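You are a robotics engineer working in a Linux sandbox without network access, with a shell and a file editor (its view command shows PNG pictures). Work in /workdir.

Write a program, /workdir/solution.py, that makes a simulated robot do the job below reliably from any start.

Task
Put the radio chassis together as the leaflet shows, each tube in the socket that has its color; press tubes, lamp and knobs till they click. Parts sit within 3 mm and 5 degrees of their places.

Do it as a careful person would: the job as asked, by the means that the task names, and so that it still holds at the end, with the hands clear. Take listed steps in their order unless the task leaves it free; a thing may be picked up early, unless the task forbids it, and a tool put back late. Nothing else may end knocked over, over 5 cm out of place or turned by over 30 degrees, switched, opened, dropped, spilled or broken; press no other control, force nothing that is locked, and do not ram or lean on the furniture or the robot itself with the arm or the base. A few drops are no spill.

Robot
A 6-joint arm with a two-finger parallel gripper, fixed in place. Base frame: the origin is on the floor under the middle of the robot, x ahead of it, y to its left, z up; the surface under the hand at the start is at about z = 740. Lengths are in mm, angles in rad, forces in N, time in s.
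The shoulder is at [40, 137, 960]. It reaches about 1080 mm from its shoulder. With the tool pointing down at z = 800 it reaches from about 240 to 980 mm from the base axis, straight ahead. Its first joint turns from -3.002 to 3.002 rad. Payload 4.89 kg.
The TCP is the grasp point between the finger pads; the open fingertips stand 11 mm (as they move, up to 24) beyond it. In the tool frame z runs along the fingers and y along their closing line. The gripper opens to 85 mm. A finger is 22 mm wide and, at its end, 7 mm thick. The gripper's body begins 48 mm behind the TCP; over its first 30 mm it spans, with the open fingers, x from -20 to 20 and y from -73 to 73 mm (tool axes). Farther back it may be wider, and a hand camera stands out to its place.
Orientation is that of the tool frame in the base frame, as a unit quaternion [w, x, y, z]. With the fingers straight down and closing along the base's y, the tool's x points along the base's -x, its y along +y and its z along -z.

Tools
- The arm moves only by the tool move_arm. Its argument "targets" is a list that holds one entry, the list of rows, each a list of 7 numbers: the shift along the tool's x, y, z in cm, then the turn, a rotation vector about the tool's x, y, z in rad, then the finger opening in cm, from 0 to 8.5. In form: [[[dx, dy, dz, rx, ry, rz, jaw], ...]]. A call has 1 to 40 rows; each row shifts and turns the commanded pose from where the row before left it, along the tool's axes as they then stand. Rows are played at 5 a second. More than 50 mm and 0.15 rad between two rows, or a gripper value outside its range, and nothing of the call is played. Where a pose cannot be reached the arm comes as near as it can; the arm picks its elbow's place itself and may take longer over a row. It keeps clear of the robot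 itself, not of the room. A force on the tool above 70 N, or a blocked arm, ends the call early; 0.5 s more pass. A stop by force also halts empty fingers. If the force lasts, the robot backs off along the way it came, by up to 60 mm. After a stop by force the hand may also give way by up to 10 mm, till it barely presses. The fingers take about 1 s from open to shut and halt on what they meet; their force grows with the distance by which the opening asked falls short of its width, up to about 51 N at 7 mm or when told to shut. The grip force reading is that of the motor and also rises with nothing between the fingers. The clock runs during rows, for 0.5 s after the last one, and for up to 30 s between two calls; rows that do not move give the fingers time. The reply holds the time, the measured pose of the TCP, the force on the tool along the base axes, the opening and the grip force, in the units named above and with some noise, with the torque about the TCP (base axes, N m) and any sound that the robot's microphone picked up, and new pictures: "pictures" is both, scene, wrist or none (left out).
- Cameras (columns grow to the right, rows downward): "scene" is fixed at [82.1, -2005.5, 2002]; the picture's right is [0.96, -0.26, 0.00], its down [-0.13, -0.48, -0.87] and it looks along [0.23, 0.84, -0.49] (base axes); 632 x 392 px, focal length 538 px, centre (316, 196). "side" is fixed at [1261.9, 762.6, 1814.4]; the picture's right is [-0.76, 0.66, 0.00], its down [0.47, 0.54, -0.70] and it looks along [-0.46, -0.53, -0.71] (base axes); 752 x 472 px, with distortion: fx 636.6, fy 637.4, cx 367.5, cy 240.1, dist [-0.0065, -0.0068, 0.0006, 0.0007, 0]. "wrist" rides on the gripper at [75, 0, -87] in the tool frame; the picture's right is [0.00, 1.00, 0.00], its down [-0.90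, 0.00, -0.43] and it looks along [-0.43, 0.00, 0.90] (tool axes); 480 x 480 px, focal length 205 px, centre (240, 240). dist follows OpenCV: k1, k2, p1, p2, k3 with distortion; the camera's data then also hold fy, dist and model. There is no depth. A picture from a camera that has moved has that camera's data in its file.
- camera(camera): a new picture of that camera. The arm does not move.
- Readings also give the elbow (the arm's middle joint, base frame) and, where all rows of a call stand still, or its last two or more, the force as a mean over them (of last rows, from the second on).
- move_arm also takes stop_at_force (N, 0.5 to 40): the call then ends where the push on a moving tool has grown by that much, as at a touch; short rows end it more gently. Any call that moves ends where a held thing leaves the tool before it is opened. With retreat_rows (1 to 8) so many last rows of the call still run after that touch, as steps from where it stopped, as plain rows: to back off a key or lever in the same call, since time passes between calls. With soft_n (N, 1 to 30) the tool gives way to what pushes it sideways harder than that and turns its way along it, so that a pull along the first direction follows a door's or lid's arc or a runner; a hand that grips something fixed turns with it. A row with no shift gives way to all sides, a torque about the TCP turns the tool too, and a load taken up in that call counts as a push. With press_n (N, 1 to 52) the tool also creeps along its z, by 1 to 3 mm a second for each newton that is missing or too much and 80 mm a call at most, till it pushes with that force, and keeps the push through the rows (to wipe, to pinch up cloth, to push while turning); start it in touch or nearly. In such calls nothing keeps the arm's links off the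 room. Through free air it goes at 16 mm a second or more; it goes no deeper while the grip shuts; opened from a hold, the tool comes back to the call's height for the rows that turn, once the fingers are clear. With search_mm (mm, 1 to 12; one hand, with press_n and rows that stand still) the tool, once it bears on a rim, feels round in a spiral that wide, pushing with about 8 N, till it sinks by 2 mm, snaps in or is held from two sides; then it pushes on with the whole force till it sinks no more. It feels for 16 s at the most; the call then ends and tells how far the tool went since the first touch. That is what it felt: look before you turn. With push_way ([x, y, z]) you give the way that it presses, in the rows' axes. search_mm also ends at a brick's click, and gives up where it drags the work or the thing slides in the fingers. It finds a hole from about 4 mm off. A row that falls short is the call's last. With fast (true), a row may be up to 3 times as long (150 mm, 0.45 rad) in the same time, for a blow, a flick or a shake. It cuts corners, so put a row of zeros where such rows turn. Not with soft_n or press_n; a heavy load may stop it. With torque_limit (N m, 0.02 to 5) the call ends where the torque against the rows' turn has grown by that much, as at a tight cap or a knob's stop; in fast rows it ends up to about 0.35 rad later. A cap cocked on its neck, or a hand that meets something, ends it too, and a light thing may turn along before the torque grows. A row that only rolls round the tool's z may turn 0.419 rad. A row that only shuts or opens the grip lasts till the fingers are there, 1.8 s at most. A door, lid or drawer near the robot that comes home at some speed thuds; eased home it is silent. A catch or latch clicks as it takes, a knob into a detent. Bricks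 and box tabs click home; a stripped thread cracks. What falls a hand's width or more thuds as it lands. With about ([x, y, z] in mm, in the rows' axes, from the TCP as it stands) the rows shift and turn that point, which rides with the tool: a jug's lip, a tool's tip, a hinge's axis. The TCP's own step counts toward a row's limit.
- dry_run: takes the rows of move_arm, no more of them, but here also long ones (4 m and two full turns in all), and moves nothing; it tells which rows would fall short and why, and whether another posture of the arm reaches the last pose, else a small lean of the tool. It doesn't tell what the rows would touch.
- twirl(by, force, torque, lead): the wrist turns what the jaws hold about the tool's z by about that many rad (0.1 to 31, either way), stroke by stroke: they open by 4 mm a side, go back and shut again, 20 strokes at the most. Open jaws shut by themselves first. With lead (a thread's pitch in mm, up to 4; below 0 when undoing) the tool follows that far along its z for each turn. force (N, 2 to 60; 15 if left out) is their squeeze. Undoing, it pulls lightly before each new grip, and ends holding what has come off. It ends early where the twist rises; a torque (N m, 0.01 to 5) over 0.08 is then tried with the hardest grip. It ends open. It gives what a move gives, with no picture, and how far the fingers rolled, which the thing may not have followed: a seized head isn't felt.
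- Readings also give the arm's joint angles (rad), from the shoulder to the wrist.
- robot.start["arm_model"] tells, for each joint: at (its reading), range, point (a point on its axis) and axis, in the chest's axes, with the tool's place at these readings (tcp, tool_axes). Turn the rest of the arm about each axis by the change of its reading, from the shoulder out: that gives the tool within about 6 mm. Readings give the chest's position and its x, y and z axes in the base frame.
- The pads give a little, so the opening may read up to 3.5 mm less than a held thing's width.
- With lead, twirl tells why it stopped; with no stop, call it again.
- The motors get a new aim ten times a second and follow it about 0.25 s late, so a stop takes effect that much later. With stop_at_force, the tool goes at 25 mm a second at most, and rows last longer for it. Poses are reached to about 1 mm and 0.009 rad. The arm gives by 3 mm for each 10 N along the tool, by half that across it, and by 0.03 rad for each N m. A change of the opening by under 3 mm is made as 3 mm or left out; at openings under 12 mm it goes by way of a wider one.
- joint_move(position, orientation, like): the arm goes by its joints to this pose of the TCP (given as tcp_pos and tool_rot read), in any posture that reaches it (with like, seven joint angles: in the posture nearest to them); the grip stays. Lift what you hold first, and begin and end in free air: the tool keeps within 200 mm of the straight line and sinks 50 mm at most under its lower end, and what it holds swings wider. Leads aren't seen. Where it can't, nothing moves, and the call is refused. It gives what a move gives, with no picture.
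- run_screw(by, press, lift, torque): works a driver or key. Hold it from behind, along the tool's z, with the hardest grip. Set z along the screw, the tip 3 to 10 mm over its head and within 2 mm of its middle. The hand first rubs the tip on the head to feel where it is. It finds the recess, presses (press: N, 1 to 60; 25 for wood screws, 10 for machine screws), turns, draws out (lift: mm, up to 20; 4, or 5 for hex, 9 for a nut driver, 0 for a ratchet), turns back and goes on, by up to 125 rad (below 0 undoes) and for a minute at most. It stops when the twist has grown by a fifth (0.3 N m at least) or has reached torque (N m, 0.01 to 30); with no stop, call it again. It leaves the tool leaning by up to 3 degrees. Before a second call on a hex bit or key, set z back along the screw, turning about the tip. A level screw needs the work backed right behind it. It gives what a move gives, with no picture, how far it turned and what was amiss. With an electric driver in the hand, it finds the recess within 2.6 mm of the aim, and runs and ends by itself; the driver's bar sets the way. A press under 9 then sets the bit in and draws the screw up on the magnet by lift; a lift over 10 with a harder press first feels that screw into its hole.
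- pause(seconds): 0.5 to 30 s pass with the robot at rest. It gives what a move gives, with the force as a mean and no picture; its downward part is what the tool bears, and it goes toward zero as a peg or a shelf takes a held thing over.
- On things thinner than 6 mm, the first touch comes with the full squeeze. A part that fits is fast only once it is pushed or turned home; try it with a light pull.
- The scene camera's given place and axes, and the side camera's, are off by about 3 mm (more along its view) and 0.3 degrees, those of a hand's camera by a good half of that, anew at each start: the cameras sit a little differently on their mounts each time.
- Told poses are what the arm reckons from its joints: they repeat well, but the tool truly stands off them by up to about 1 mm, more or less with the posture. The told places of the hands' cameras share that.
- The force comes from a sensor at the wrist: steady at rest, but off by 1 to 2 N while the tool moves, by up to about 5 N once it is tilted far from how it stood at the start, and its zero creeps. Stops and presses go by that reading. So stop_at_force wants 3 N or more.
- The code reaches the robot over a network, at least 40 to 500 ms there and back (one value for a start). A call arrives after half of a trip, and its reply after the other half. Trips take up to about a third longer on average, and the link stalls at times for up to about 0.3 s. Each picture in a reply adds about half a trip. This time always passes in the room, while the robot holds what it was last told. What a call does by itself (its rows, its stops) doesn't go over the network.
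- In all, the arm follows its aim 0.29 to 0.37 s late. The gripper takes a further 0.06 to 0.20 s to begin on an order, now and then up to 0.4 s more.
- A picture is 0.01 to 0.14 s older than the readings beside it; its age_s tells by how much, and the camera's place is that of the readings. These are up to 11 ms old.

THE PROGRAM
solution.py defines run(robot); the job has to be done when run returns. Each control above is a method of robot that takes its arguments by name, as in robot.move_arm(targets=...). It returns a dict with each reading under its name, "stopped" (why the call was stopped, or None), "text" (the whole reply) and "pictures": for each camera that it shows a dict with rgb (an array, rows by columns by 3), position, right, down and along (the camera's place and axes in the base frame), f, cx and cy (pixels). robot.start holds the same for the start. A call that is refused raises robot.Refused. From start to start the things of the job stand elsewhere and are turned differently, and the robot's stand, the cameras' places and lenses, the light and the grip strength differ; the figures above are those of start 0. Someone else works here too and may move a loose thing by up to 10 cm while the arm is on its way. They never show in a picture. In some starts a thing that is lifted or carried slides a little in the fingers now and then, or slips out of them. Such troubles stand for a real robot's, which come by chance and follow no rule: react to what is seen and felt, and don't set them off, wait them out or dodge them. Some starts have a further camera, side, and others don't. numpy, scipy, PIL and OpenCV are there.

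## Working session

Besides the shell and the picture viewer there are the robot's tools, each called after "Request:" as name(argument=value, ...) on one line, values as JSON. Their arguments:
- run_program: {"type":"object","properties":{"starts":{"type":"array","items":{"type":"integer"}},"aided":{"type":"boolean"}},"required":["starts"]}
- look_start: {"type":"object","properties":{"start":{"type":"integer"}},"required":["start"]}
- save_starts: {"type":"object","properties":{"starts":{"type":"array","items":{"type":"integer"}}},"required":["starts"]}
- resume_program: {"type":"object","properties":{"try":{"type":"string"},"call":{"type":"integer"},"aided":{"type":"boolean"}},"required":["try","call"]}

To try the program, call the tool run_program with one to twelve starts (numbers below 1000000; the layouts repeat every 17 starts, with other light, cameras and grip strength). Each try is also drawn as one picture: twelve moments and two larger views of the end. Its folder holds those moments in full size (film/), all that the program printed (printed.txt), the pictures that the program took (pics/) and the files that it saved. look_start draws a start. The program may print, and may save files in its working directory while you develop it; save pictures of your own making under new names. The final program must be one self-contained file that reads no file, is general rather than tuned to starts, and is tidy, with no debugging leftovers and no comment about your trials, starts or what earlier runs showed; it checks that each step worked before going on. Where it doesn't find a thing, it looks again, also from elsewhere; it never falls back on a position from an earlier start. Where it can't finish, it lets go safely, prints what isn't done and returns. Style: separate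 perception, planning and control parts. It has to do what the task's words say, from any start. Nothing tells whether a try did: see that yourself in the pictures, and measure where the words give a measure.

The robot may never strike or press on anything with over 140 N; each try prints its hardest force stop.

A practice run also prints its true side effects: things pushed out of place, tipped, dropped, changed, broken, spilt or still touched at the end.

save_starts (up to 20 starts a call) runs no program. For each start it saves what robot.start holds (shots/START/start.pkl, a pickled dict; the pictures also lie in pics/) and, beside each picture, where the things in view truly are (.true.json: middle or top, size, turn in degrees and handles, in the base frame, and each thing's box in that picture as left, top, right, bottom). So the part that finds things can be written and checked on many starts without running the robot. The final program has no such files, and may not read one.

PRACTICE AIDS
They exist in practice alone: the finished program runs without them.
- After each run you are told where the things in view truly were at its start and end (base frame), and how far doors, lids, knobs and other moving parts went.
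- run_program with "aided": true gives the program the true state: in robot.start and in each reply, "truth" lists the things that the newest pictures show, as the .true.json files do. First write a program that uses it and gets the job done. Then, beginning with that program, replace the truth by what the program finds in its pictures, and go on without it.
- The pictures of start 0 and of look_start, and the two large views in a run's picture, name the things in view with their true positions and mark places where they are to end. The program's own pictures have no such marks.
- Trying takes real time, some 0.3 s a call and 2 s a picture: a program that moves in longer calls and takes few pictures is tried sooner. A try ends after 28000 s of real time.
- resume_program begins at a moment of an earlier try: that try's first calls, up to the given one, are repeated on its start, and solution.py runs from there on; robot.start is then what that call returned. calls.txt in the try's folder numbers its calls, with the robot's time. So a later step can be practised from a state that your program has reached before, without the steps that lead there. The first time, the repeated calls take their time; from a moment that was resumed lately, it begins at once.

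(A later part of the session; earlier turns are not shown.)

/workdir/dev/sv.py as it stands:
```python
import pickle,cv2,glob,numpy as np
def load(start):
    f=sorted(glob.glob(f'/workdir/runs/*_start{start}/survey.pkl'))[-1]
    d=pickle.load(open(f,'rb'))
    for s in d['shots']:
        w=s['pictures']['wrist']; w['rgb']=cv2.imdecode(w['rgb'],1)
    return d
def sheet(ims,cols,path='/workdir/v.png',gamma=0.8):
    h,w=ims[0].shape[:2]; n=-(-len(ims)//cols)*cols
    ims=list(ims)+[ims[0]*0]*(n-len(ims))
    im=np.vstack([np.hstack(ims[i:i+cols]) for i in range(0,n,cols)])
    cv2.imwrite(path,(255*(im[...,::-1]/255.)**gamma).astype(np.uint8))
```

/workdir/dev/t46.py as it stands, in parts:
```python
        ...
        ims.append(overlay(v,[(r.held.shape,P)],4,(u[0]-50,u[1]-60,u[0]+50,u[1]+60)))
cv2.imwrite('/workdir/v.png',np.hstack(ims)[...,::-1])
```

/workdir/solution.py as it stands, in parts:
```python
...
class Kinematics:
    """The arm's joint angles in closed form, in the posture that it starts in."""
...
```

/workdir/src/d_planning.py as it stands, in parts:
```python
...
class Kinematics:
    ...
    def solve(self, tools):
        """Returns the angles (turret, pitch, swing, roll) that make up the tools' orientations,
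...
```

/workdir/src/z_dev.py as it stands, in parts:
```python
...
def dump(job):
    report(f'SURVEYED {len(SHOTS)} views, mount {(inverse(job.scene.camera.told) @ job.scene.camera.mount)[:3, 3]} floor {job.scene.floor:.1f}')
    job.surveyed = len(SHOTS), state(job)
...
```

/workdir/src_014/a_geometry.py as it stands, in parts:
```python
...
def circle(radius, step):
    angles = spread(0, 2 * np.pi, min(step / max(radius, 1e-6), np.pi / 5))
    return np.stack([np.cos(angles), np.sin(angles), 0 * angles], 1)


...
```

```bash
cd /workdir && cat src/e_control.py src/z_dev.py
```

```text
# ======================================================================================
# Control
# ======================================================================================

ATTEMPTS = 8
ON_RIM = 3.5


class Trouble(Exception):
    """A step didn't work."""


class Arm:
    """Turns poses into the robot's calls, and keeps track of the pose that the robot is told to hold."""

    def __init__(self, robot):
        self.robot, self.reply = robot, robot.start
        self.aim, self.opening, self.clicks = self.pose, FULL_OPENING, 0

    @property
    def pose(self):
        return read_pose(self.reply)

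    @property
    def force(self):
        return np.array(self.reply.get('mean force', self.reply['contact_force']))

    @property
    def width(self):
        return self.reply['gripper_width']

    def follow(self, poses, rest=2, **options):
        """Moves through the poses and rests for some rows. False if the robot stopped short."""
        poses = np.array([self.aim, *poses, *[poses[-1]] * rest])
        steps = inverse(poses[:-1]) @ poses[1:]
        rows = np.c_[steps[:, :3, 3] / 10, rotation_vector(steps), np.full(len(steps), self.opening / 10)]
        for chunk in np.array_split(rows, -(-len(rows) // 40)):
            self.reply = self.robot.move_arm(targets=[chunk.tolist()], **options)
            self.clicks += 'snap' in self.reply['text']
            trace(self, poses[-1], options)  # dev
            if self.reply['stopped'] or 'out of reach' in self.reply['text']:
                self.aim = self.pose
                return False
        self.aim = poses[-1]
        return True

    def slide(self, goal, step=10.0, **options):
        """Moves straight to a pose near by, in rows of this length."""
        offset, twist = goal[:3, 3] - self.aim[:3, 3], rotation_vector(goal @ inverse(self.aim))
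        t = np.linspace(0, 1, 2 + int(max(length(offset) / step, length(twist) / 0.06)))[1:, None]
        return self.follow(moved(turn(t * twist) @ frame(self.aim[:3, :3]), self.aim[:3, 3] + t * offset), **options)

    def settle(self, share=0.5):
        """Brings the reckoned aim nearer to the measured pose; for use at rest in free air."""
        pose = self.pose
        self.aim = moved(turned(self.aim, share * rotation_vector(pose @ inverse(self.aim)), self.aim[:3, 3]),
                         share * (pose[:3, 3] - self.aim[:3, 3]))

    def set_fingers(self, opening):
        self.opening = min(opening, FULL_OPENING)
        self.follow([self.aim])

    def feel_for_hole(self, force):
        """Lets the robot feel round for the hole under a part that bears on its rim."""
        self.follow([self.aim], press_n=force, search_mm=4, push_way=(-self.aim[2, :3]).tolist())
        self.aim = self.pose

    def press_till_click(self, free_force, limit, lowest):
        """Pushes down ever harder, till a click is heard, the force is at its limit or the tool at its lowest."""
        clicks = self.clicks
        for force in (*np.arange(14, limit, 7), limit):
            missing = force - (self.force - free_force)[2]
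            if self.clicks > clicks or self.pose[2, 3] < lowest:
                break
            if missing > 1:
                self.slide(moved(self.aim, -max(0.33 * missing, 1.2) * UP), 1.5)

    def unload(self, free_force):
        """Eases off till the tool barely presses."""
        for _ in range(3):
            push = (self.force - free_force)[2]
            if push > 4:
                self.slide(moved(self.aim, max(0.33 * (push - 1), 1.2) * UP), 4)


class Assembly:
    """Does the job: looks round, then fills the leaflet's seats in turn and checks each."""

    def __init__(self, robot):
        self.arm = Arm(robot)
        self.scene = Scene(robot.start)
        self.planner = Planner(self.scene, robot.start)
        self.held = self.grip = self.taken_from = None
        self.silent = []

    # ---- Moving and looking

    def go(self, goal, **options):
        """Moves to a pose, over everything that is known."""
        route = self.planner.route(self.arm.aim, goal, self.arm.width, self.held, self.grip)
        if route is None:
            raise Trouble('there is no free way')
        if not self.arm.follow(route, rest=3, **options):
            raise Trouble('the arm stopped on its way')
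        self.arm.settle()

    def view_from(self, pose):
        self.go(pose, pictures='wrist')
        return self.last_view()

    def last_view(self):
        view = View(self.arm.reply, self.scene.camera)
        if self.held:
            self.held.pose = view.tool @ inverse(self.grip)
        keep(self, view)  # dev
        return view

    def look_from(self, poses):
        """Pictures from those of the poses that there is a free way to."""
        views = []
        for pose in poses:
            if pose is not None and self.planner.route(self.arm.aim, pose, self.arm.width, self.held, self.grip) is not None:
                views.append(self.view_from(pose))
        if not views:
            raise Trouble('there is no free place to look from')
        return views

    def look_round(self, point, headings, slants, distance):
        """Pictures of a point from several sides; the headings count from the robot's line of sight."""
        bearing = np.arctan2(*(point - self.planner.kinematics.base)[1::-1])
        roll = self.planner.kinematics.solve(self.arm.aim)[0][3]
        return self.look_from([self.planner.viewpoint(point, bearing + heading, slant, distance)
                               for heading, slant in zip(sorted(headings, reverse=roll < 0), cycle(slants))])

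    def survey(self):
        """Finds the chassis, the trays and the parts."""
        scene, views = self.scene, []
        for height, spacing in ((270, 220), (205, 150)):
            views += self.look_from(self.planner.overview(height, spacing))
            scene.camera.learn_light(views)
            if scene.find_fixture(scene.chassis, scene.volume([scene.chassis], views, *TABLE_AREA), views, lambda places: places[..., 0] > 0):
                break
        else:
            raise Trouble('the chassis is not to be seen')
        views += self.look_round(scene.chassis.middle, (-2.4, -1.5, -0.8, 0, 0.8, 1.5, 2.4), (0.3, 0.9), 250)
        scene.calibrate(views)
        scene.find_leaflet(views)
        volume = scene.volume(scene.trays, views, *TABLE_AREA, 40)
        trays = [tray for tray in scene.trays if scene.find_fixture(tray, volume, views, scene.clear_of_fixtures, 10)]
        for tray in trays:
            views += self.look_round(tray.middle + 20 * UP, (-2.6, -1.7, -0.85, 0, 0.85, 1.7, 2.6), (0.35, 0.6), 275)
            scene.adjust_tray(tray, views)
        if not scene.find_parts(views):
            views += self.look_from(self.planner.overview(205, 150))
            scene.find_parts(views)
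        for tray in trays:
            scene.adjust_tray(tray, views)

    def search(self, thing):
        """Looks for a thing round the place where it was last, and then all over the table. Returns the pictures."""
        scene, views = self.scene, []
        if thing in scene.parts:
            thing.lose()
        place = thing.lost_at if thing.pose is None else thing.middle
        if place is not None:
            place, reach = np.array([*place[:2], scene.floor + 25]), 135 + thing.shape.radius
            views = self.look_round(place, (-2.2, -1.1, 0, 1.1, 2.2), (0.35, 0.55), 230 + thing.shape.radius / 2)
            displaced = scene.drop_doubted(scene.things(thing, scene.chassis, *scene.trays), views)
            found = scene.find_again(thing, views, place, reach)
            for part in displaced:
                scene.find_again(part, views, part.lost_at, 100 + part.shape.radius)
            if found:
                return views
        views += self.look_round(scene.chassis.middle, (-2.6, -1.6, -0.5, 0.5, 1.6, 2.6), (0.1, 0.45), 260)
        views += self.look_from(self.planner.overview(225, 150))
        if not (scene.find_again(thing, views, scene.chassis.middle, (190, 250)) or scene.find_again(thing, views, *TABLE_AREA)):
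            raise Trouble(f'the {thing.name} is not to be seen')
        return views

    def inspect(self, part):
        """Takes a fresh look at a part and its neighbours, and finds what has moved. Returns the pictures."""
        scene = self.scene
        views = [] if part.pose is None else self.look_round(part.middle, (-0.7, 0.7), (0.45,), 200)
        if not (views and scene.track(part, views, 2.5)):
            earlier = scene.nearest_views(self.search(part), part.middle, 5)
            views = self.look_round(part.middle, (-0.7, 0.7), (0.3,), 200)
            if scene.doubted([part], views) or not scene.track(part, earlier + views):
                part.lose()
                raise Trouble('it cannot be made out')
        for thing in scene.doubted(scene.things(part, *scene.seated_parts()), views):
            self.search(thing)
        return views

    def find_dot(self, can, views):
        """Settles which end of a can has the dot, looking at its ends if need be."""
        for sign in (1, -1):
            if self.scene.turn_dot_up(can, views):
                return
            heading = np.arctan2(*(-sign * can.pose[1::-1, 2]))
            views = self.look_from([self.planner.viewpoint(can.middle, heading, 0.7, 200)])
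        if not self.scene.turn_dot_up(can, views):
            raise Trouble('its dot is not to be seen')

    # ---- Handling

    def take(self, part, transfer, views):
        """Grips a part and lifts it."""
        arm, scene, planned = self.arm, self.scene, part.pose
        arm.set_fingers(transfer.pick.opening)
        view = self.view_from(backed_off(transfer.pick.tool))
        if scene.doubted([part], [view]):
            raise Trouble('it is no longer where it was')
        scene.track(part, views + [view])
        tool = part.spun_like(part.pose, planned) @ inverse(planned) @ transfer.pick.tool
        if length((tool - transfer.pick.tool)[:3, 3]) > 3:
            raise Trouble('it has shifted')
        if not arm.slide(tool, 2.5, stop_at_force=6):
            if length((arm.pose - tool)[:3, 3]) > 2.5:
                part.shunned.append(tool)
                arm.slide(backed_off(tool))
                raise Trouble('the fingers met something')
            arm.slide(backed_off(arm.aim, 1.2))
        grip = inverse(part.pose) @ tool @ shift(*(apply(inverse(tool), arm.pose[:3, 3]) * (1, 0, 1)))
        arm.set_fingers(0)
        if not -4.5 < arm.width - transfer.width < 2.5:
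            part.shunned.append(tool)
            arm.set_fingers(max(transfer.pick.opening, arm.width + 6))
            arm.slide(backed_off(tool))
            raise Trouble('the fingers did not meet it rightly')
        self.held, self.grip, part.failures = part, grip, -1
        self.taken_from = replace(transfer, place=transfer.pick, target=part.pose, seat=None)
        if not arm.slide(moved(arm.aim, self.planner.lift(part, tool, transfer.width)), 7, rest=0):
            raise Trouble('the lift was stopped')

    def still_holds(self):
        return self.arm.width > max(self.taken_from.width - 7, 1)

    def line_up(self, transfer):
        """Holds the part over its target, by pictures of both. Returns the stance at the target."""
        scene, part, seat, stance = self.scene, self.held, transfer.seat, transfer.place
        for _ in range(5):
            view = self.view_from(moved(stance.tool, ((seat.depth if seat else 0) + HOVER) * UP))
            if not self.still_holds():
                raise Trouble('it slipped out of the fingers')
            grip = scene.track_held(part, self.grip, view, self.taken_from.pick.tool)
            if grip is None:
                raise Trouble('it cannot be made out in the fingers')
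            self.grip, part.pose = grip, view.tool @ inverse(grip)
            if seat and not scene.track_chassis(view):
                self.search(scene.chassis)
            target = scene.seat_pose(seat) if seat else transfer.target
            previous, stance = stance.tool, self.planner.corrected(stance, part, grip, transfer.width, target, seat)
            if stance.tool is None:
                raise Trouble('it has slid too far in the fingers')
            if length((stance.tool - previous)[:3, 3]) < 2.5 and length(rotation_vector(inverse(previous) @ stance.tool)) < 0.04:
                return stance
        raise Trouble('it keeps shifting in the fingers')

    def insert(self, tool, seat):
        """Lowers the held part into its seat, and presses it as hard as the grip bears. True if it went in."""
        arm = self.arm

        def height():
            return arm.pose[2, 3] - tool[2, 3]

        arm.slide(moved(tool, (seat.depth + 3) * UP))
        free_force, clicks = arm.force, arm.clicks
        arm.slide(moved(tool, -5 * UP), 1.5, stop_at_force=5)
        report(f'  TOUCH {seat.name} {arm.pose[:3, 3] - tool[:3, 3]}')  # dev
        if height() > ON_RIM and arm.clicks == clicks and self.still_holds() and not any(seat.nudges):
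            arm.feel_for_hole(10)
            report(f'  FELT {seat.name} {arm.pose[:3, 3] - tool[:3, 3]}')  # dev
        inside = height() < max(seat.depth - 3, ON_RIM) if seat.clicks else height() < ON_RIM
        if seat.clicks and inside and arm.clicks == clicks and self.still_holds():
            arm.press_till_click(free_force, 0.45 * arm.reply['gripper_force'], arm.pose[2, 3] - 4)
        report(f'  PRESSED {seat.name} {arm.pose[:3, 3] - tool[:3, 3]} clicks {arm.clicks - clicks} F {arm.force - free_force}')  # dev
        arm.unload(free_force)
        return inside or arm.clicks > clicks

    def press_home(self, part):
        """Presses on a part that stands in its seat with the shut fingertips. True if it clicks."""
        arm, stance, clicks = self.arm, self.planner.pressing(part), self.arm.clicks
        if stance.tool is None:
            raise Trouble('there is no room to press it')
        self.go(self.planner.raised(arm.aim, stance.tool[2, 3] + HOVER))
        arm.set_fingers(0)
        self.go(moved(stance.tool, 8 * UP))
        free_force = arm.force
        arm.slide(moved(stance.tool, -5 * UP), 1.5, stop_at_force=5)
        arm.press_till_click(free_force, 60, stance.tool[2, 3] - 7)
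        report(f'  TIP {part.name} {arm.pose[:3, 3] - stance.tool[:3, 3]} F {arm.force - free_force}')  # dev
        arm.slide(moved(stance.tool, 25 * UP), 5)
        arm.settle(1.0)
        return arm.clicks > clicks

    def let_go(self, opening):
        """Opens the fingers, draws them back and takes a picture."""
        arm, part = self.arm, self.held
        part.pose, self.held = arm.pose @ inverse(self.grip), None
        arm.set_fingers(max(opening, 14))
        arm.slide(backed_off(arm.aim), 8, pictures='wrist')
        arm.settle(1.0)

    def put_down(self, stance):
        """Lowers the held part till it rests, and lets go."""
        self.arm.slide(moved(stance.tool, -8 * UP), 1.3, stop_at_force=4)
        report(f'  DOWN {self.arm.pose[:3, 3] - stance.tool[:3, 3]}')  # dev
        self.let_go(stance.opening)

    def put_in(self, transfer):
        """Puts the held part into its seat, checks that it sits there, and sees that it has clicked."""
        arm, scene, part, seat = self.arm, self.scene, self.held, transfer.seat
        clicks = arm.clicks
        for nudge in seat.nudges:
            stance = self.line_up(transfer)
            if self.insert(moved(stance.tool, nudge * scene.chassis.pose[:3, 1]), seat):
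                break
            transfer = replace(transfer, place=stance)
            arm.slide(moved(arm.aim, (stance.tool[2, 3] + seat.depth + HOVER - arm.aim[2, 3]) * UP), 4)
        else:
            raise Trouble('it does not go in')
        self.let_go(stance.opening)
        part.pose = part.spun_like(scene.seat_pose(seat), part.pose)
        if not (scene.track(part, [self.last_view()]) and scene.is_seated(part, seat)):
            self.inspect(part)
            if not scene.is_seated(part, seat):
                raise Trouble('it does not sit in its place')
        self.secure(part, seat, arm.clicks > clicks)

    def secure(self, part, seat, clicked):
        """Presses a part that stands in its seat home if need be, and counts the seat as filled."""
        scene = self.scene
        report(f'  SEATED {part.name} {change(part, scene.seat_pose(seat), part.pose, scene.chassis.pose)}')  # dev
        part.pose = part.spun_like(scene.seat_pose(seat), part.pose)
        if seat.clicks and not clicked and not self.press_home(part) and seat not in self.silent:
            self.silent.append(seat)
            raise Trouble('it does not click')
        seat.part = part

    def fill(self, seat):
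        """Brings a part to a seat, by way of the table if it has to be taken anew."""
        scene = self.scene
        parts = [part for part in scene.loose_parts() if part.name == seat.name]
        part = min(parts, key=lambda part: part.failures - (0 if part.pose is None else 0.5 * part.pose[2, 2]))
        part.failures += 1
        for _ in range(5):
            views = self.inspect(part)
            if part.name == 'coil can':
                self.find_dot(part, views)
            if scene.is_seated(part, seat):
                return self.secure(part, seat, False)
            transfer = self.planner.next_transfer(part, seat)
            taken, transfer = (part, transfer) if transfer or part.failures < 2 else self.planner.clearing(part) or (part, None)
            if transfer is None:
                raise Trouble('there is no way to take it')
            plan_note(taken, transfer)  # dev
            self.take(taken, transfer, views)
            if transfer.seat:
                return self.put_in(transfer)
            self.put_down(self.line_up(transfer))
        raise Trouble('it cannot be brought into a fitting pose')

    def recover(self):
        """After trouble: puts down what is held, lifts the hand, and looks for what has slipped out of it."""
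        arm, part = self.arm, self.held
        if part and self.still_holds():
            for transfer in (self.planner.way_to_table(part, self.grip, self.taken_from.width), self.taken_from):
                if transfer and self.held and self.still_holds():
                    with suppress(Trouble):
                        self.go(moved(transfer.place.tool, 25 * UP))
                        self.put_down(transfer.place)
        if self.held and self.still_holds():
            self.put_down(Stance(0, moved(arm.aim, -200 * UP), arm.width + 10))
        if self.held:
            part.pose, self.held = arm.pose @ inverse(self.grip), None
            part.lose()
        arm.slide(self.planner.raised(arm.aim, self.scene.floor + 170), 5, stop_at_force=10)
        if part and part.pose is None:
            arm.set_fingers(FULL_OPENING)
            self.search(part)

    # ---- The job

    def next_seat(self):
        """The farthest empty seat of the first unfinished step. One that gave trouble twice waits for the others."""
        for seats in self.scene.steps:
            empty = [seat for seat in seats if seat.part is None]
            empty = [seat for seat in empty if not skip(seat)]  # dev
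            if empty:
                return min(empty, key=lambda seat: (seat.failures // 2, -seat.place[0]))
        return None

    def check_result(self):
        """Looks at the chassis with the hand clear, and frees the seats whose parts don't sit in them."""
        views = self.look_round(self.scene.chassis.middle, (-1.4, 0, 1.4), (0.35,), 290)
        self.scene.drop_doubted(self.scene.seated_parts(), views)

    def work(self):
        self.survey()
        dump(self)  # dev
        while (seat := self.next_seat()) and seat.failures < ATTEMPTS:
            try:
                self.fill(seat)
                if self.next_seat() is None:
                    self.check_result()
            except Trouble as trouble:
                print(f'{seat.name}: {trouble}')
                report(f'TROUBLE {seat.name}: {trouble}')  # dev
                with suppress(Trouble):
                    self.recover()
            seat.failures += 1


def run(robot):
    assembly = Assembly(robot)
    try:
        assembly.work()
    except (Trouble, robot.Refused) as trouble:
        print('The job is given up:', trouble)
        with suppress(Trouble, robot.Refused):
            assembly.recover()
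    missing = [seat.name for seat in assembly.scene.seats if seat.part is None]
    print('Not done: ' + ', '.join(missing) if missing else 'The radio is put together.')


import pickle, time, resource
LOGFILE = None
ONLY = None
SHOTS = []
def report(text):
    if LOGFILE: print(text, file=LOGFILE, flush=True)
def describe(part):
    if part.pose is None: return 'none'
    z = part.pose[:3, 2]
    return f'{np.round(part.middle, 1)} tilt {np.degrees(angle_between(z, UP)):.1f} az {np.degrees(np.arctan2(z[1], z[0])):.0f} yaw {np.degrees(np.arctan2(part.pose[1, 0], part.pose[0, 0])):.1f}'
def change(part, a, b, axes=np.eye(4)):
    R = axes[:3, :3]; b = part.spun_like(b, a)
    return f'foot {np.round((b[:3, 3] - a[:3, 3]) @ R, 1)} deg {np.round(np.degrees(rotation_vector(b @ inverse(a)) @ R), 1)}'
CALLS = [0]
def trace(arm, goal, options):
    CALLS[0] += 1; r = arm.reply
    extra = [l for l in r['text'].split('\n') if l.split(':')[0] not in ('t', 'tcp_pos', 'tool_rot', 'contact_force', 'moment', 'gripper_width', 'gripper_force', 'joint angles', 'elbow', 'chest position', 'chest axes', "joints allow a turn about the tool's z of", 'mean force') and 'picture' not in l]
    report(f"    #{CALLS[0]} t{r['t']:.0f} {np.round(r['tcp_pos'], 1)} e{np.round(arm.pose[:3, 3] - goal[:3, 3], 1)} r{length(rotation_vector(inverse(goal) @ arm.pose)):.3f} F{arm.force} w{arm.width} g{r['gripper_force']} {' '.join(options)} {' '.join(extra)[:200]}")
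def state(job):
    s = job.scene
    return dict(mount=s.camera.mount.copy(), floor=s.floor, leaflet=s.leaflet.pose, poses=[x.pose for x in (s.chassis, *s.trays, *s.parts)], seats=[s.parts.index(x.part) if x.part else None for x in s.seats], held=s.parts.index(job.held) if job.held else None, grip=job.grip)
def keep(job, view):
    r = dict(job.arm.reply); w = dict(r['pictures']['wrist']); w['rgb'] = cv2.imencode('.png', w['rgb'])[1]; r['pictures'] = {'wrist': w}
    r['state'] = state(job); r['call'] = CALLS[0]; SHOTS.append(r); report(f'    view {len(SHOTS) - 1}')
def dump(job):
    report(f'SURVEYED {len(SHOTS)} views, mount {(inverse(job.scene.camera.told) @ job.scene.camera.mount)[:3, 3]} floor {job.scene.floor:.1f}')
    job.surveyed = len(SHOTS), state(job)
DROPS = 0
def skip(seat): return (ONLY is not None and not any(n in seat.name for n in ONLY)) or (DROPS and seat.failures >= 4)
plain_line_up, DROPPED = Assembly.line_up, []
def line_up_with_drop(job, transfer):
    if DROPS and transfer.seat and job.held not in DROPPED:
        DROPPED.append(job.held); arm = job.arm; rng = np.random.default_rng(int(arm.reply['t'] * 100))
        route = job.planner.route(arm.aim, moved(transfer.place.tool, (transfer.seat.depth + HOVER) * UP), arm.width, job.held, job.grip)
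        if route is not None and rng.random() < DROPS:
            k = max(2, int(len(route) * rng.uniform(0.25, 1)))
            if k > 30: arm.follow(route[:k - 30 + 1], rest=0); route, k = route[k - 30 + 1:], 29
            poses = np.array([arm.aim, *route[:k + 2]]); steps = inverse(poses[:-1]) @ poses[1:]
            rows = np.c_[steps[:, :3, 3] / 10, rotation_vector(steps), np.where(np.arange(len(steps)) >= k - 2, min(8.5, arm.width / 10 + 0.8), 0)]
            arm.reply = arm.robot.move_arm(targets=[rows.tolist()]); trace(arm, poses[-1], {}); arm.aim = arm.pose
            report(f'DROP {job.held.name} at {k}/{len(route)} chassis frame {apply(inverse(job.scene.chassis.pose), arm.pose[:3, 3]).round()}')
            arm.slide(job.planner.raised(arm.aim, job.scene.floor + 170), 5); arm.set_fingers(0)
            raise Trouble('practice drop')
    return plain_line_up(job, transfer)
Assembly.line_up = line_up_with_drop
def plan_note(part, t):
    lean = lambda s: np.degrees(np.arccos(np.clip(-s.tool[2, 2], -1, 1)))
    report(f"PLAN {part.name} {describe(part)} lean {lean(t.pick):.0f}>{lean(t.place):.0f} {'seat' if t.seat else 'stage'} cost {t.cost:.1f} open {t.pick.opening:.0f} w {t.width:.0f}")
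def run(robot):
    global LOGFILE
    LOGFILE = open('log.txt', 'w'); job = Assembly(robot); t = time.process_time()
    try:
        job.work()
        print('not done:', [seat.name for seat in job.scene.seats if seat.part is None])
    finally:
        st = dict(robot.start); st.pop('truth', None); st['pictures'] = {'wrist': {k: v for k, v in st['pictures']['wrist'].items() if k != 'rgb'}}
        pickle.dump(dict(shots=SHOTS, start=st, surveyed=getattr(job, 'surveyed', None), end=state(job)), open('views.pkl', 'wb'))
        print(f"calls {CALLS[0]} views {len(SHOTS)} t {job.arm.reply['t']:.0f} cpu {time.process_time() - t:.0f} mem {resource.getrusage(resource.RUSAGE_SELF).ru_maxrss // 1024}")
np.set_printoptions(suppress=True, linewidth=170, precision=2)
```

```bash
cd /workdir; ls dev runs; cat dev/rv.py dev/ed.py dev/lg.py dev/dl.py
```

```text
dev:
base.py
cal.pkl
cand0.pkl
cand1.pkl
chassis.json
chassis2.json
colours.pkl
crops.py
dl.py
ed.py
geo.py
held.pkl
held.py
hv.py
labels.pkl
lg.py
lib.py
m2.py
m3.py
m4.py
m_chassis.py
m_parts.py
meas.py
mk_held.py
mont.py
o0.txt
o1.txt
o2.txt
r0.pkl
r1.pkl
rv.py
scenes0.pkl
scenes1.pkl
sm.py
sv.py
t1.py
t10.py
t11.py
t12.py
t13.py
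t14.py
t15.py
t16.py
t17.py
t18.py
t19.py
t2.py
t20.py
t21.py
t22.py
t3.py
t30.py
t31.py
t32.py
t33.py
t34.py
t35.py
t36.py
t4.py
t40.py
t41.py
t42.py
t43.py
t44.py
t45.py
t46.py
t5.py
t6.py
t7.py
t8.py
t9.py

runs:
002_start0
003_start0
005_start20
006_start20
007_start20
007_start5
008_start102
009_start103
009_start104
009_start106
009_start107
009_start108
009_start109
009_start110
009_start122
010_start111
010_start112
010_start113
010_start114
010_start115
010_start116
010_start117
010_start118
011_start102
012_start205
012_start207
012_start209
012_start212
012_start213
012_start218
013_start207
013_start209
013_start212
013_start213
014_start306
014_start308
014_start309
014_start310
015_start324
015_start329
015_start333
015_start337
016_start0
"""helpers for recorded runs"""
from lib import *
import lib
LOG=[]; lib.report=LOG.append
class Run:
    def __init__(s,name):
        s.dir=sorted(glob.glob(f'/workdir/runs/{name}' if '_' in str(name) else f'/workdir/runs/*_start{name}'))[-1]
        s.d=d=pickle.load(open(s.dir+'/views.pkl','rb')); s.start=d['start']; s.sc=Scene(s.start); s.cache={}; s.n=len(d['shots'])
        s.sc.camera.learn_light([s.view(k) for k in range(9)])
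    def view(s,k):
        if k not in s.cache:
            r=dict(s.d['shots'][k]); w=dict(r['pictures']['wrist']); w['rgb']=cv2.imdecode(w['rgb'],1); r['pictures']={'wrist':w}; s.cache[k]=View(r,s.sc.camera)
        return s.cache[k]
    def at(s,k):
        st=s.d['surveyed'][1] if k=='s' else s.d['end'] if k=='e' else s.d['shots'][k]['state']; sc=s.sc
        sc.camera.mount=st['mount'].copy(); sc.floor=st['floor']; sc.leaflet.pose=st.get('leaflet')
        for x,p in zip((sc.chassis,*sc.trays,*sc.parts),st['poses']): x.pose=p
        for x,i in zip(sc.seats,st['seats']): x.part=None if i is None else sc.parts[i]
        s.held=None if st['held'] is None else sc.parts[st['held']]; s.grip=st['grip']
        return sc
    def part(s,name,i=0): return [p for p in s.sc.parts if name in p.name][i]
    def crop(s,k,c,half=60,px=300,model=True,after=1):
        sc=s.at(min(k+after,s.n-1)); v=s.view(k); u=v.project(c).astype(int); h=int(min(230,half*205/apply(inverse(v.pose),c)[2]))
        return cv2.resize(overlay(v,sc.bodies() if model else [],4,(u[0]-h,u[1]-h,u[0]+h,u[1]+h)),(px,px),interpolation=cv2.INTER_AREA)
def sub(f,a,b,n=1):
    f={'A':'a_geometry','B':'b_models','C':'c_perception','D':'d_planning','E':'e_control','Z':'z_dev'}[f]; f=f'/workdir/src/{f}.py'
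    s=open(f).read(); assert s.count(a)==n,(f,a,s.count(a)); open(f,'w').write(s.replace(a,b))
def between(f,a,b,new):
    f={'A':'a_geometry','B':'b_models','C':'c_perception','D':'d_planning','E':'e_control','Z':'z_dev'}[f]; f=f'/workdir/src/{f}.py'
    s=open(f).read(); assert s.count(a)==1,(a,s.count(a)); i=s.index(a); j=s.index(b,i) if b else len(s); open(f,'w').write(s[:i]+new+s[j:])
"""lg.py run-prefix: one line per part and start"""
import sys,glob,re
for d in sorted(glob.glob(f'/workdir/runs/{sys.argv[1]}*')):
    try: L=open(d+'/log.txt').read().split('\n')
    except FileNotFoundError: print(d,'no log'); continue
    out=[]; full=len(sys.argv)>2
    for l in L:
        t=l.strip()
        if t.startswith('SURVEYED'): out.append(re.sub(r'\s+',' ',t[9:])+'\n')
        elif t.startswith('TROUBLE'): out.append('!!'+t[8:]+'\n')
        elif t.startswith('PLAN'):
            m=re.search(r'PLAN (.*?) \[.*lean (\S+) (\S+)',t); a,b=map(int,m[2].split('>'))
            if full or b>20 or m[3]=='stage': out.append(f"{m[1].split()[0]}:{m[2]}{'S' if m[3]=='stage' else ''}")
        elif t.startswith('FELT'): out.append('felt-'+t.split()[1])
        elif t.startswith('found') and (' 0.00 ' in t or any('views' in o for o in out)): out.append('<'+' '.join(t.split('[')[0].split()[1:])+'>')
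        elif t.startswith('SEATED'):
            v=[float(x) for x in re.findall(r'-?\d+\.\d*',t)]
            if max(map(abs,v[:3]))>2.2 or max(map(abs,v[3:]))>3.5: out.append('('+re.sub(r'\s+',' ',t[7:])+')')
    s=int(d.split('start')[-1]); print(f'== {s} L{s%17} seated {sum("SEATED" in l for l in L)}',' '.join(out))
"""dl.py prefix: drop log"""
import sys,glob,re
for d in sorted(glob.glob(f'/workdir/runs/{sys.argv[1]}*')):
    print('==',d[-12:]); out=''; on=False; view=None
    for l in open(d+'/log.txt'):
        t=re.sub(r'\s+',' ',l.strip())
        if t.startswith('view '): view=t.split()[1]
        if t.startswith('SURVEYED'): on=True
        if not on: continue
        if t.startswith('DROP'): out+='\n'+re.sub(r' at | chassis frame ',' ',t[5:]).replace('.','')+f' v{view}:'
        elif 'left the tool' in t: out+='\n REAL SLIP'
        elif t.startswith('found'):
            m=re.search(r'found (.*?) (\d\.\d+) (?:\[ ?(\S+) (\S+) (\S+) ?\] tilt (\S+))?',t); out+=f" <{m[1][:5]} {m[2]} "+(' '.join(str(round(float(x))) for x in m.groups()[2:])+f' v{view}' if m[3] else 'none')+'>'
        elif t.startswith('TROUBLE') and 'practice' not in t: out+=' !!'+t[8:13]+t[t.index(':'):][:28]+f' v{view}'
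        elif t.startswith('DISPL'): out+=' '+t
        elif t.startswith('PLAN') and 'stage' in t: out+=' S'+t.split()[-1]
        elif t.startswith('SEATED'): out+=' OK'
    print(out[:int(sys.argv[2]) if sys.argv[2:] else 9999])
```

```bash
cd /workdir/dev && cat lib.py | head -40; cat > t47.py <<'E'
from lib import *
import collections,re
rows,st=pickle.load(open('/workdir/runs/016_start0/dry.pkl','rb'))
K=Kinematics(st)
print(K.base,K.upper,K.fore,K.side,K.wrist,K.hand)
c=collections.Counter(re.sub(r'[-\d.]+','N',t)[:200] for _,_,t in rows)
for k,v in c.most_common(12): print(v,repr(k))
print(rows[0][1].shape if hasattr(rows[0][1],'shape') else rows[0][1])
E
python t47.py; tail -40 ../solution.py
```

```text
import glob,sys,pickle,time
sys.path.insert(0,'/workdir/dev')
for f in sorted(glob.glob('/workdir/src/[a-z]_*.py')): exec(compile(open(f).read(),f,'exec'))
from sv import load,sheet
np.set_printoptions(suppress=True,linewidth=170,precision=2)
STARTS=[102,103,104,122]+list(range(106,119))
def views_of(s):
    d=load(s); st=dict(d['start']); 
    w=dict(d['shots'][0]['pictures']['wrist']); T=frame(np.transpose(st['arm_model']['tool_axes']),st['tcp_pos'])@frame([[0,-0.9025,-0.4307],[1,0,0],[0,-0.4307,0.9025]],[75,0,-87.4])
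    w.update(right=T[:3,0],down=T[:3,1],along=T[:3,2],position=T[:3,3]); st['pictures']={'wrist':w}
    cam=Camera(st); return d,cam,[View(r,cam) for r in d['shots']]
def overlay(view,things,sc=3,crop=None,others=(),gain=1.4):
    im=cv2.resize(np.clip(view.rgb*float(gain),0,255).astype(np.uint8),None,fx=sc,fy=sc,interpolation=cv2.INTER_CUBIC)
    for i,(sh,T) in enumerate(things):
        P,_=visible_outline(sh,T,view,list(things[:i])+list(things[i+1:])+list(others))
        for u,v in (view.project(apply(T,P))+.5)*sc-.5: cv2.circle(im,(int(round(u)),int(round(v))),1 if sc>3 else 0,(0,255,255),-1)
    if crop is not None:
        im=cv2.copyMakeBorder(im,*[300*sc]*4,cv2.BORDER_CONSTANT); l,t,r,b=[int((c+300)*sc) for c in crop]; im=im[t:b,l:r]
    return im
def closeups(views,things,c,n=4,half=55,px=260,others=()):
    vs=sorted([v for v in views if v.sees(c[None],[])[0] and v.frames(v.project(c),25)],key=lambda v:length(v.pose[:3,3]-c))[:n]; out=[]
    for v in vs:
        u=v.project(c); h=int(min(200,half*205/apply(inverse(v.pose),c)[2])); u=u.astype(int)
        out.append(cv2.resize(overlay(v,things,4,(u[0]-h,u[1]-h,u[0]+h,u[1]+h),others),(px,px),interpolation=cv2.INTER_AREA))
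    return out+[np.zeros((px,px,3),np.uint8)]*(n-len(out))
[ 60.2   0.  960. ] 424.9951492103264 392.0197920152981 133.97403 100.04509 242.08022
1222 'every row is in reach'
24 "would fall short: row N, N, N (row N: the arm would meet the robot's body; short by N mm and N rad; no clear posture reaches the last pose from here; it does with the tool turned by [N, N, N] rad abou"
24 "would fall short: row N, N (row N: the arm would meet the robot's body; short by N mm and N rad; no clear posture reaches the last pose from here; it does with the tool turned by [N, N, N] rad about t"
14 "would fall short: row N, N, N, N (row N: the arm would meet the robot's body; short by N mm and N rad; no clear posture reaches the last pose from here; it does with the tool turned by [N, N, N] rad a"
6 "would fall short: row N (row N: the arm would meet the robot's body; short by N mm and N rad; no clear posture reaches the last pose from here; it does with the tool turned by [N, N, N] rad about the "
2 "would fall short: row N, N, N (row N: the arm would meet the robot's body; short by N mm and N rad; another posture of the arm reaches the last pose)"
2 "would fall short: row N, N (row N: the arm would meet the robot's body; short by N mm and N rad; another posture of the arm reaches the last pose)"
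2 'would fall short: row N, N (row N: joint N at its end (N is at the shoulder); short by N mm and N rad; another posture of the arm reaches the last pose)'
1 'would fall short: row N (row N: joint N at its end (N is at the shoulder); short by N mm and N rad; another posture of the arm reaches the last pose)'
1 "would fall short: row N, N, N, N, N (row N: the arm would meet the robot's body; short by N mm and N rad; another posture of the arm reaches the last pose)"
1 "would fall short: row N, N, N, N (row N: the arm would meet the robot's body; short by N mm and N rad; another posture of the arm reaches the last pose)"
1 "would fall short: row N, N, N, N, N, N (row N: the arm would meet the robot's body; short by N mm and N rad; another posture of the arm reaches the last pose)"
(12, 4, 4)
        route = job.planner.route(arm.aim, moved(transfer.place.tool, (transfer.seat.depth + HOVER) * UP), arm.width, job.held, job.grip)
        if route is not None and rng.random() < DROPS:
            k = max(2, int(len(route) * rng.uniform(0.25, 1)))
            if k > 30: arm.follow(route[:k - 30 + 1], rest=0); route, k = route[k - 30 + 1:], 29
            poses = np.array([arm.aim, *route[:k + 2]]); steps = inverse(poses[:-1]) @ poses[1:]
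            rows = np.c_[steps[:, :3, 3] / 10, rotation_vector(steps), np.where(np.arange(len(steps)) >= k - 2, min(8.5, arm.width / 10 + 0.8), 0)]
            arm.reply = arm.robot.move_arm(targets=[rows.tolist()]); trace(arm, poses[-1], {}); arm.aim = arm.pose
            report(f'DROP {job.held.name} at {k}/{len(route)} chassis frame {apply(inverse(job.scene.chassis.pose), arm.pose[:3, 3]).round()}')
            arm.slide(job.planner.raised(arm.aim, job.scene.floor + 170), 5); arm.set_fingers(0)
            raise Trouble('practice drop')
    return plain_line_up(job, transfer)
Assembly.line_up = line_up_with_drop
def plan_note(part, t):
    lean = lambda s: np.degrees(np.arccos(np.clip(-s.tool[2, 2], -1, 1)))
    report(f"PLAN {part.name} {describe(part)} lean {lean(t.pick):.0f}>{lean(t.place):.0f} {'seat' if t.seat else 'stage'} cost {t.cost:.1f} open {t.pick.opening:.0f} w {t.width:.0f}")
def run(robot):
    global LOGFILE
    LOGFILE = open('log.txt', 'w'); job = Assembly(robot); t = time.process_time()
    try:
        job.work()
        print('not done:', [seat.name for seat in job.scene.seats if seat.part is None])
    finally:
        st = dict(robot.start); st.pop('truth', None); st['pictures'] = {'wrist': {k: v for k, v in st['pictures']['wrist'].items() if k != 'rgb'}}
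        pickle.dump(dict(shots=SHOTS, start=st, surveyed=getattr(job, 'surveyed', None), end=state(job)), open('views.pkl', 'wb'))
        print(f"calls {CALLS[0]} views {len(SHOTS)} t {job.arm.reply['t']:.0f} cpu {time.process_time() - t:.0f} mem {resource.getrusage(resource.RUSAGE_SELF).ru_maxrss // 1024}")
np.set_printoptions(suppress=True, linewidth=170, precision=2)
def run(robot):
    K = Kinematics(robot.start); rng = np.random.default_rng(1); out = []; home = read_pose(robot.start)
    while len(out) < 1300:
        turret, pitch, swing, roll = rng.uniform(-0.6, 0.3), rng.uniform(-1.45, 1.45), rng.uniform(-1.3, 1.3), rng.uniform(-2.95, 2.95)
        if abs(swing) < 0.5 and abs(pitch) < 0.7 and rng.random() < 0.7: continue
        T = about(Z, turret) @ shift(rng.uniform(480, 1050), 0, rng.uniform(760, 920)) @ about(Y, pitch) @ about(X, swing) @ DOWN @ about(Z, roll)
        if not np.isfinite(K.strain(T)) or -T[2, 2] < 0.12: continue
        way = K.between(home, T); way = np.array([home, *way[::-1][::max(1, len(way) // 10)][::-1]])
        steps = inverse(way[:-1]) @ way[1:]; rows = np.c_[steps[:, :3, 3] / 10, rotation_vector(steps), np.full(len(steps), 8.5)]
        try: text = robot.dry_run(targets=[rows.tolist()])['text']
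        except robot.Refused as e: text = 'REFUSED ' + str(e)
        out.append((T, way, text))
    pickle.dump((out, dict(arm_model=robot.start['arm_model'], **{'chest position': robot.start['chest position']})), open('dry.pkl', 'wb'))
    print(out[0][2][:300])
```

```bash
cd /workdir/dev && cat > t47.py <<'E'
from lib import *
import collections,re
import matplotlib; matplotlib.use('Agg'); import matplotlib.pyplot as plt
rows,st=pickle.load(open('/workdir/runs/016_start0/dry.pkl','rb'))
K=Kinematics(st)
good=[];bad=[];jt=[]
for T,way,t in rows:
    short=[int(x) for x in re.match(r'would fall short: row ([\d, ]+)',t)[1].replace(',',' ').split()] if t.startswith('would') else []
    a,b,_=K.solve(way)
    for i in range(1,len(way)):
        rec=[*a[i],b[i],*way[i][:3,3]]
        if i in short: (jt if 'joint' in t else bad).append(rec)
        elif not short or i<min(short): good.append(rec)
    if 'joint' in t: print(t[:150],a[-1],b[-1])
good,bad,jt=map(np.array,(good,bad,jt))
pickle.dump((good,bad,jt),open('dry_sets.pkl','wb'))
print(len(good),len(bad),len(jt))
print([t for _,_,t in rows if 'meet' in t][0])
f,ax=plt.subplots(2,2,figsize=(14,11))
names='turret pitch swing roll bend'.split()
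for A,(i,j) in zip(ax.flat,[(2,3),(2,1),(1,3),(2,4)]):
    A.plot(good[:,i],good[:,j],'.',ms=2,c='0.6'); A.plot(bad[:,i],bad[:,j],'r.',ms=5); A.plot(jt[:,i],jt[:,j],'bx'); A.set_xlabel(names[i]); A.set_ylabel(names[j]); A.grid()
plt.tight_layout(); plt.savefig('/workdir/v.png',dpi=80)
E
python t47.py
```

```text
Traceback (most recent call last):
  File "/workdir/dev/t47.py", line 3, in <module>
    import matplotlib; matplotlib.use('Agg'); import matplotlib.pyplot as plt
    ^^^^^^^^^^^^^^^^^
ModuleNotFoundError: No module named 'matplotlib'
```

```bash
cd /workdir/dev && cat > plot.py <<'E'
import cv2,numpy as np
def scatter(sets,xl='',yl='',size=(560,440)):
    allp=np.vstack([np.c_[x,y] for x,y,_,_ in sets if len(x)]); lo,hi=allp.min(0),allp.max(0); im=np.full((size[1],size[0],3),255,np.uint8)
    P=lambda x,y:(int(45+(x-lo[0])/(hi[0]-lo[0])*(size[0]-60)),int(size[1]-30-(y-lo[1])/(hi[1]-lo[1])*(size[1]-45)))
    for k in (0,1):
        st=10**np.floor(np.log10((hi[k]-lo[k])/2)); st=st if (hi[k]-lo[k])/st>5 else st/2; st=st*2 if (hi[k]-lo[k])/st>14 else st
        for t in np.arange(np.ceil(lo[k]/st)*st,hi[k],st):
            a,b=(P(t,lo[1]),P(t,hi[1])) if k==0 else (P(lo[0],t),P(hi[0],t)); cv2.line(im,a,b,(225,225,225)); cv2.putText(im,f'{t:.3g}',(a[0]-12,a[1]+15) if k==0 else (2,a[1]+4),0,.38,(0,0,0))
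    for x,y,c,r in sets:
        for a,b in zip(x,y): cv2.circle(im,P(a,b),r,c,-1)
    cv2.putText(im,f'x {xl}  y {yl}',(60,12),0,.45,(200,0,0)); return im
E
python - <<'E'
s=open('/workdir/dev/t47.py').read()
s=s.replace("import matplotlib; matplotlib.use('Agg'); import matplotlib.pyplot as plt","from plot import scatter")
s=s[:s.index('f,ax=')]+'''names='turret pitch swing roll bend'.split()
I=[scatter([(good[:,i],good[:,j],(170,170,170),1),(bad[:,i],bad[:,j],(0,0,255),2),(jt[:,i],jt[:,j],(255,0,0),3)],names[i],names[j]) for i,j in [(2,3),(2,1),(1,3),(2,4)]]
cv2.imwrite('/workdir/v.png',np.vstack([np.hstack(I[:2]),np.hstack(I[2:])]))
'''
open('/workdir/dev/t47.py','w').write(s)
E
python t47.py
```

```text
would fall short: row 11 (row 11: joint 4 at its end (1 is at the shoulder); short by 7.0 mm and 0.017 rad; another posture of the arm reaches the las [-0.12 -1.32 -0.93 -1.21] 2.207864731009804
would fall short: row 11, 12 (row 11: joint 4 at its end (1 is at the shoulder); short by 12.0 mm and 0.052 rad; another posture of the arm reaches th [-0.79 -1.31  0.26 -0.46] 2.629029274109885
would fall short: row 12, 13 (row 12: joint 4 at its end (1 is at the shoulder); short by 13.0 mm and 0.052 rad; another posture of the arm reaches th [-0.53 -1.34 -0.01  0.44] 2.60074329287787
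15451 207 5
would fall short: row 10, 11, 12 (row 10: the arm would meet the robot's body; short by 14.0 mm and 0.105 rad; another posture of the arm reaches the last pose)
```

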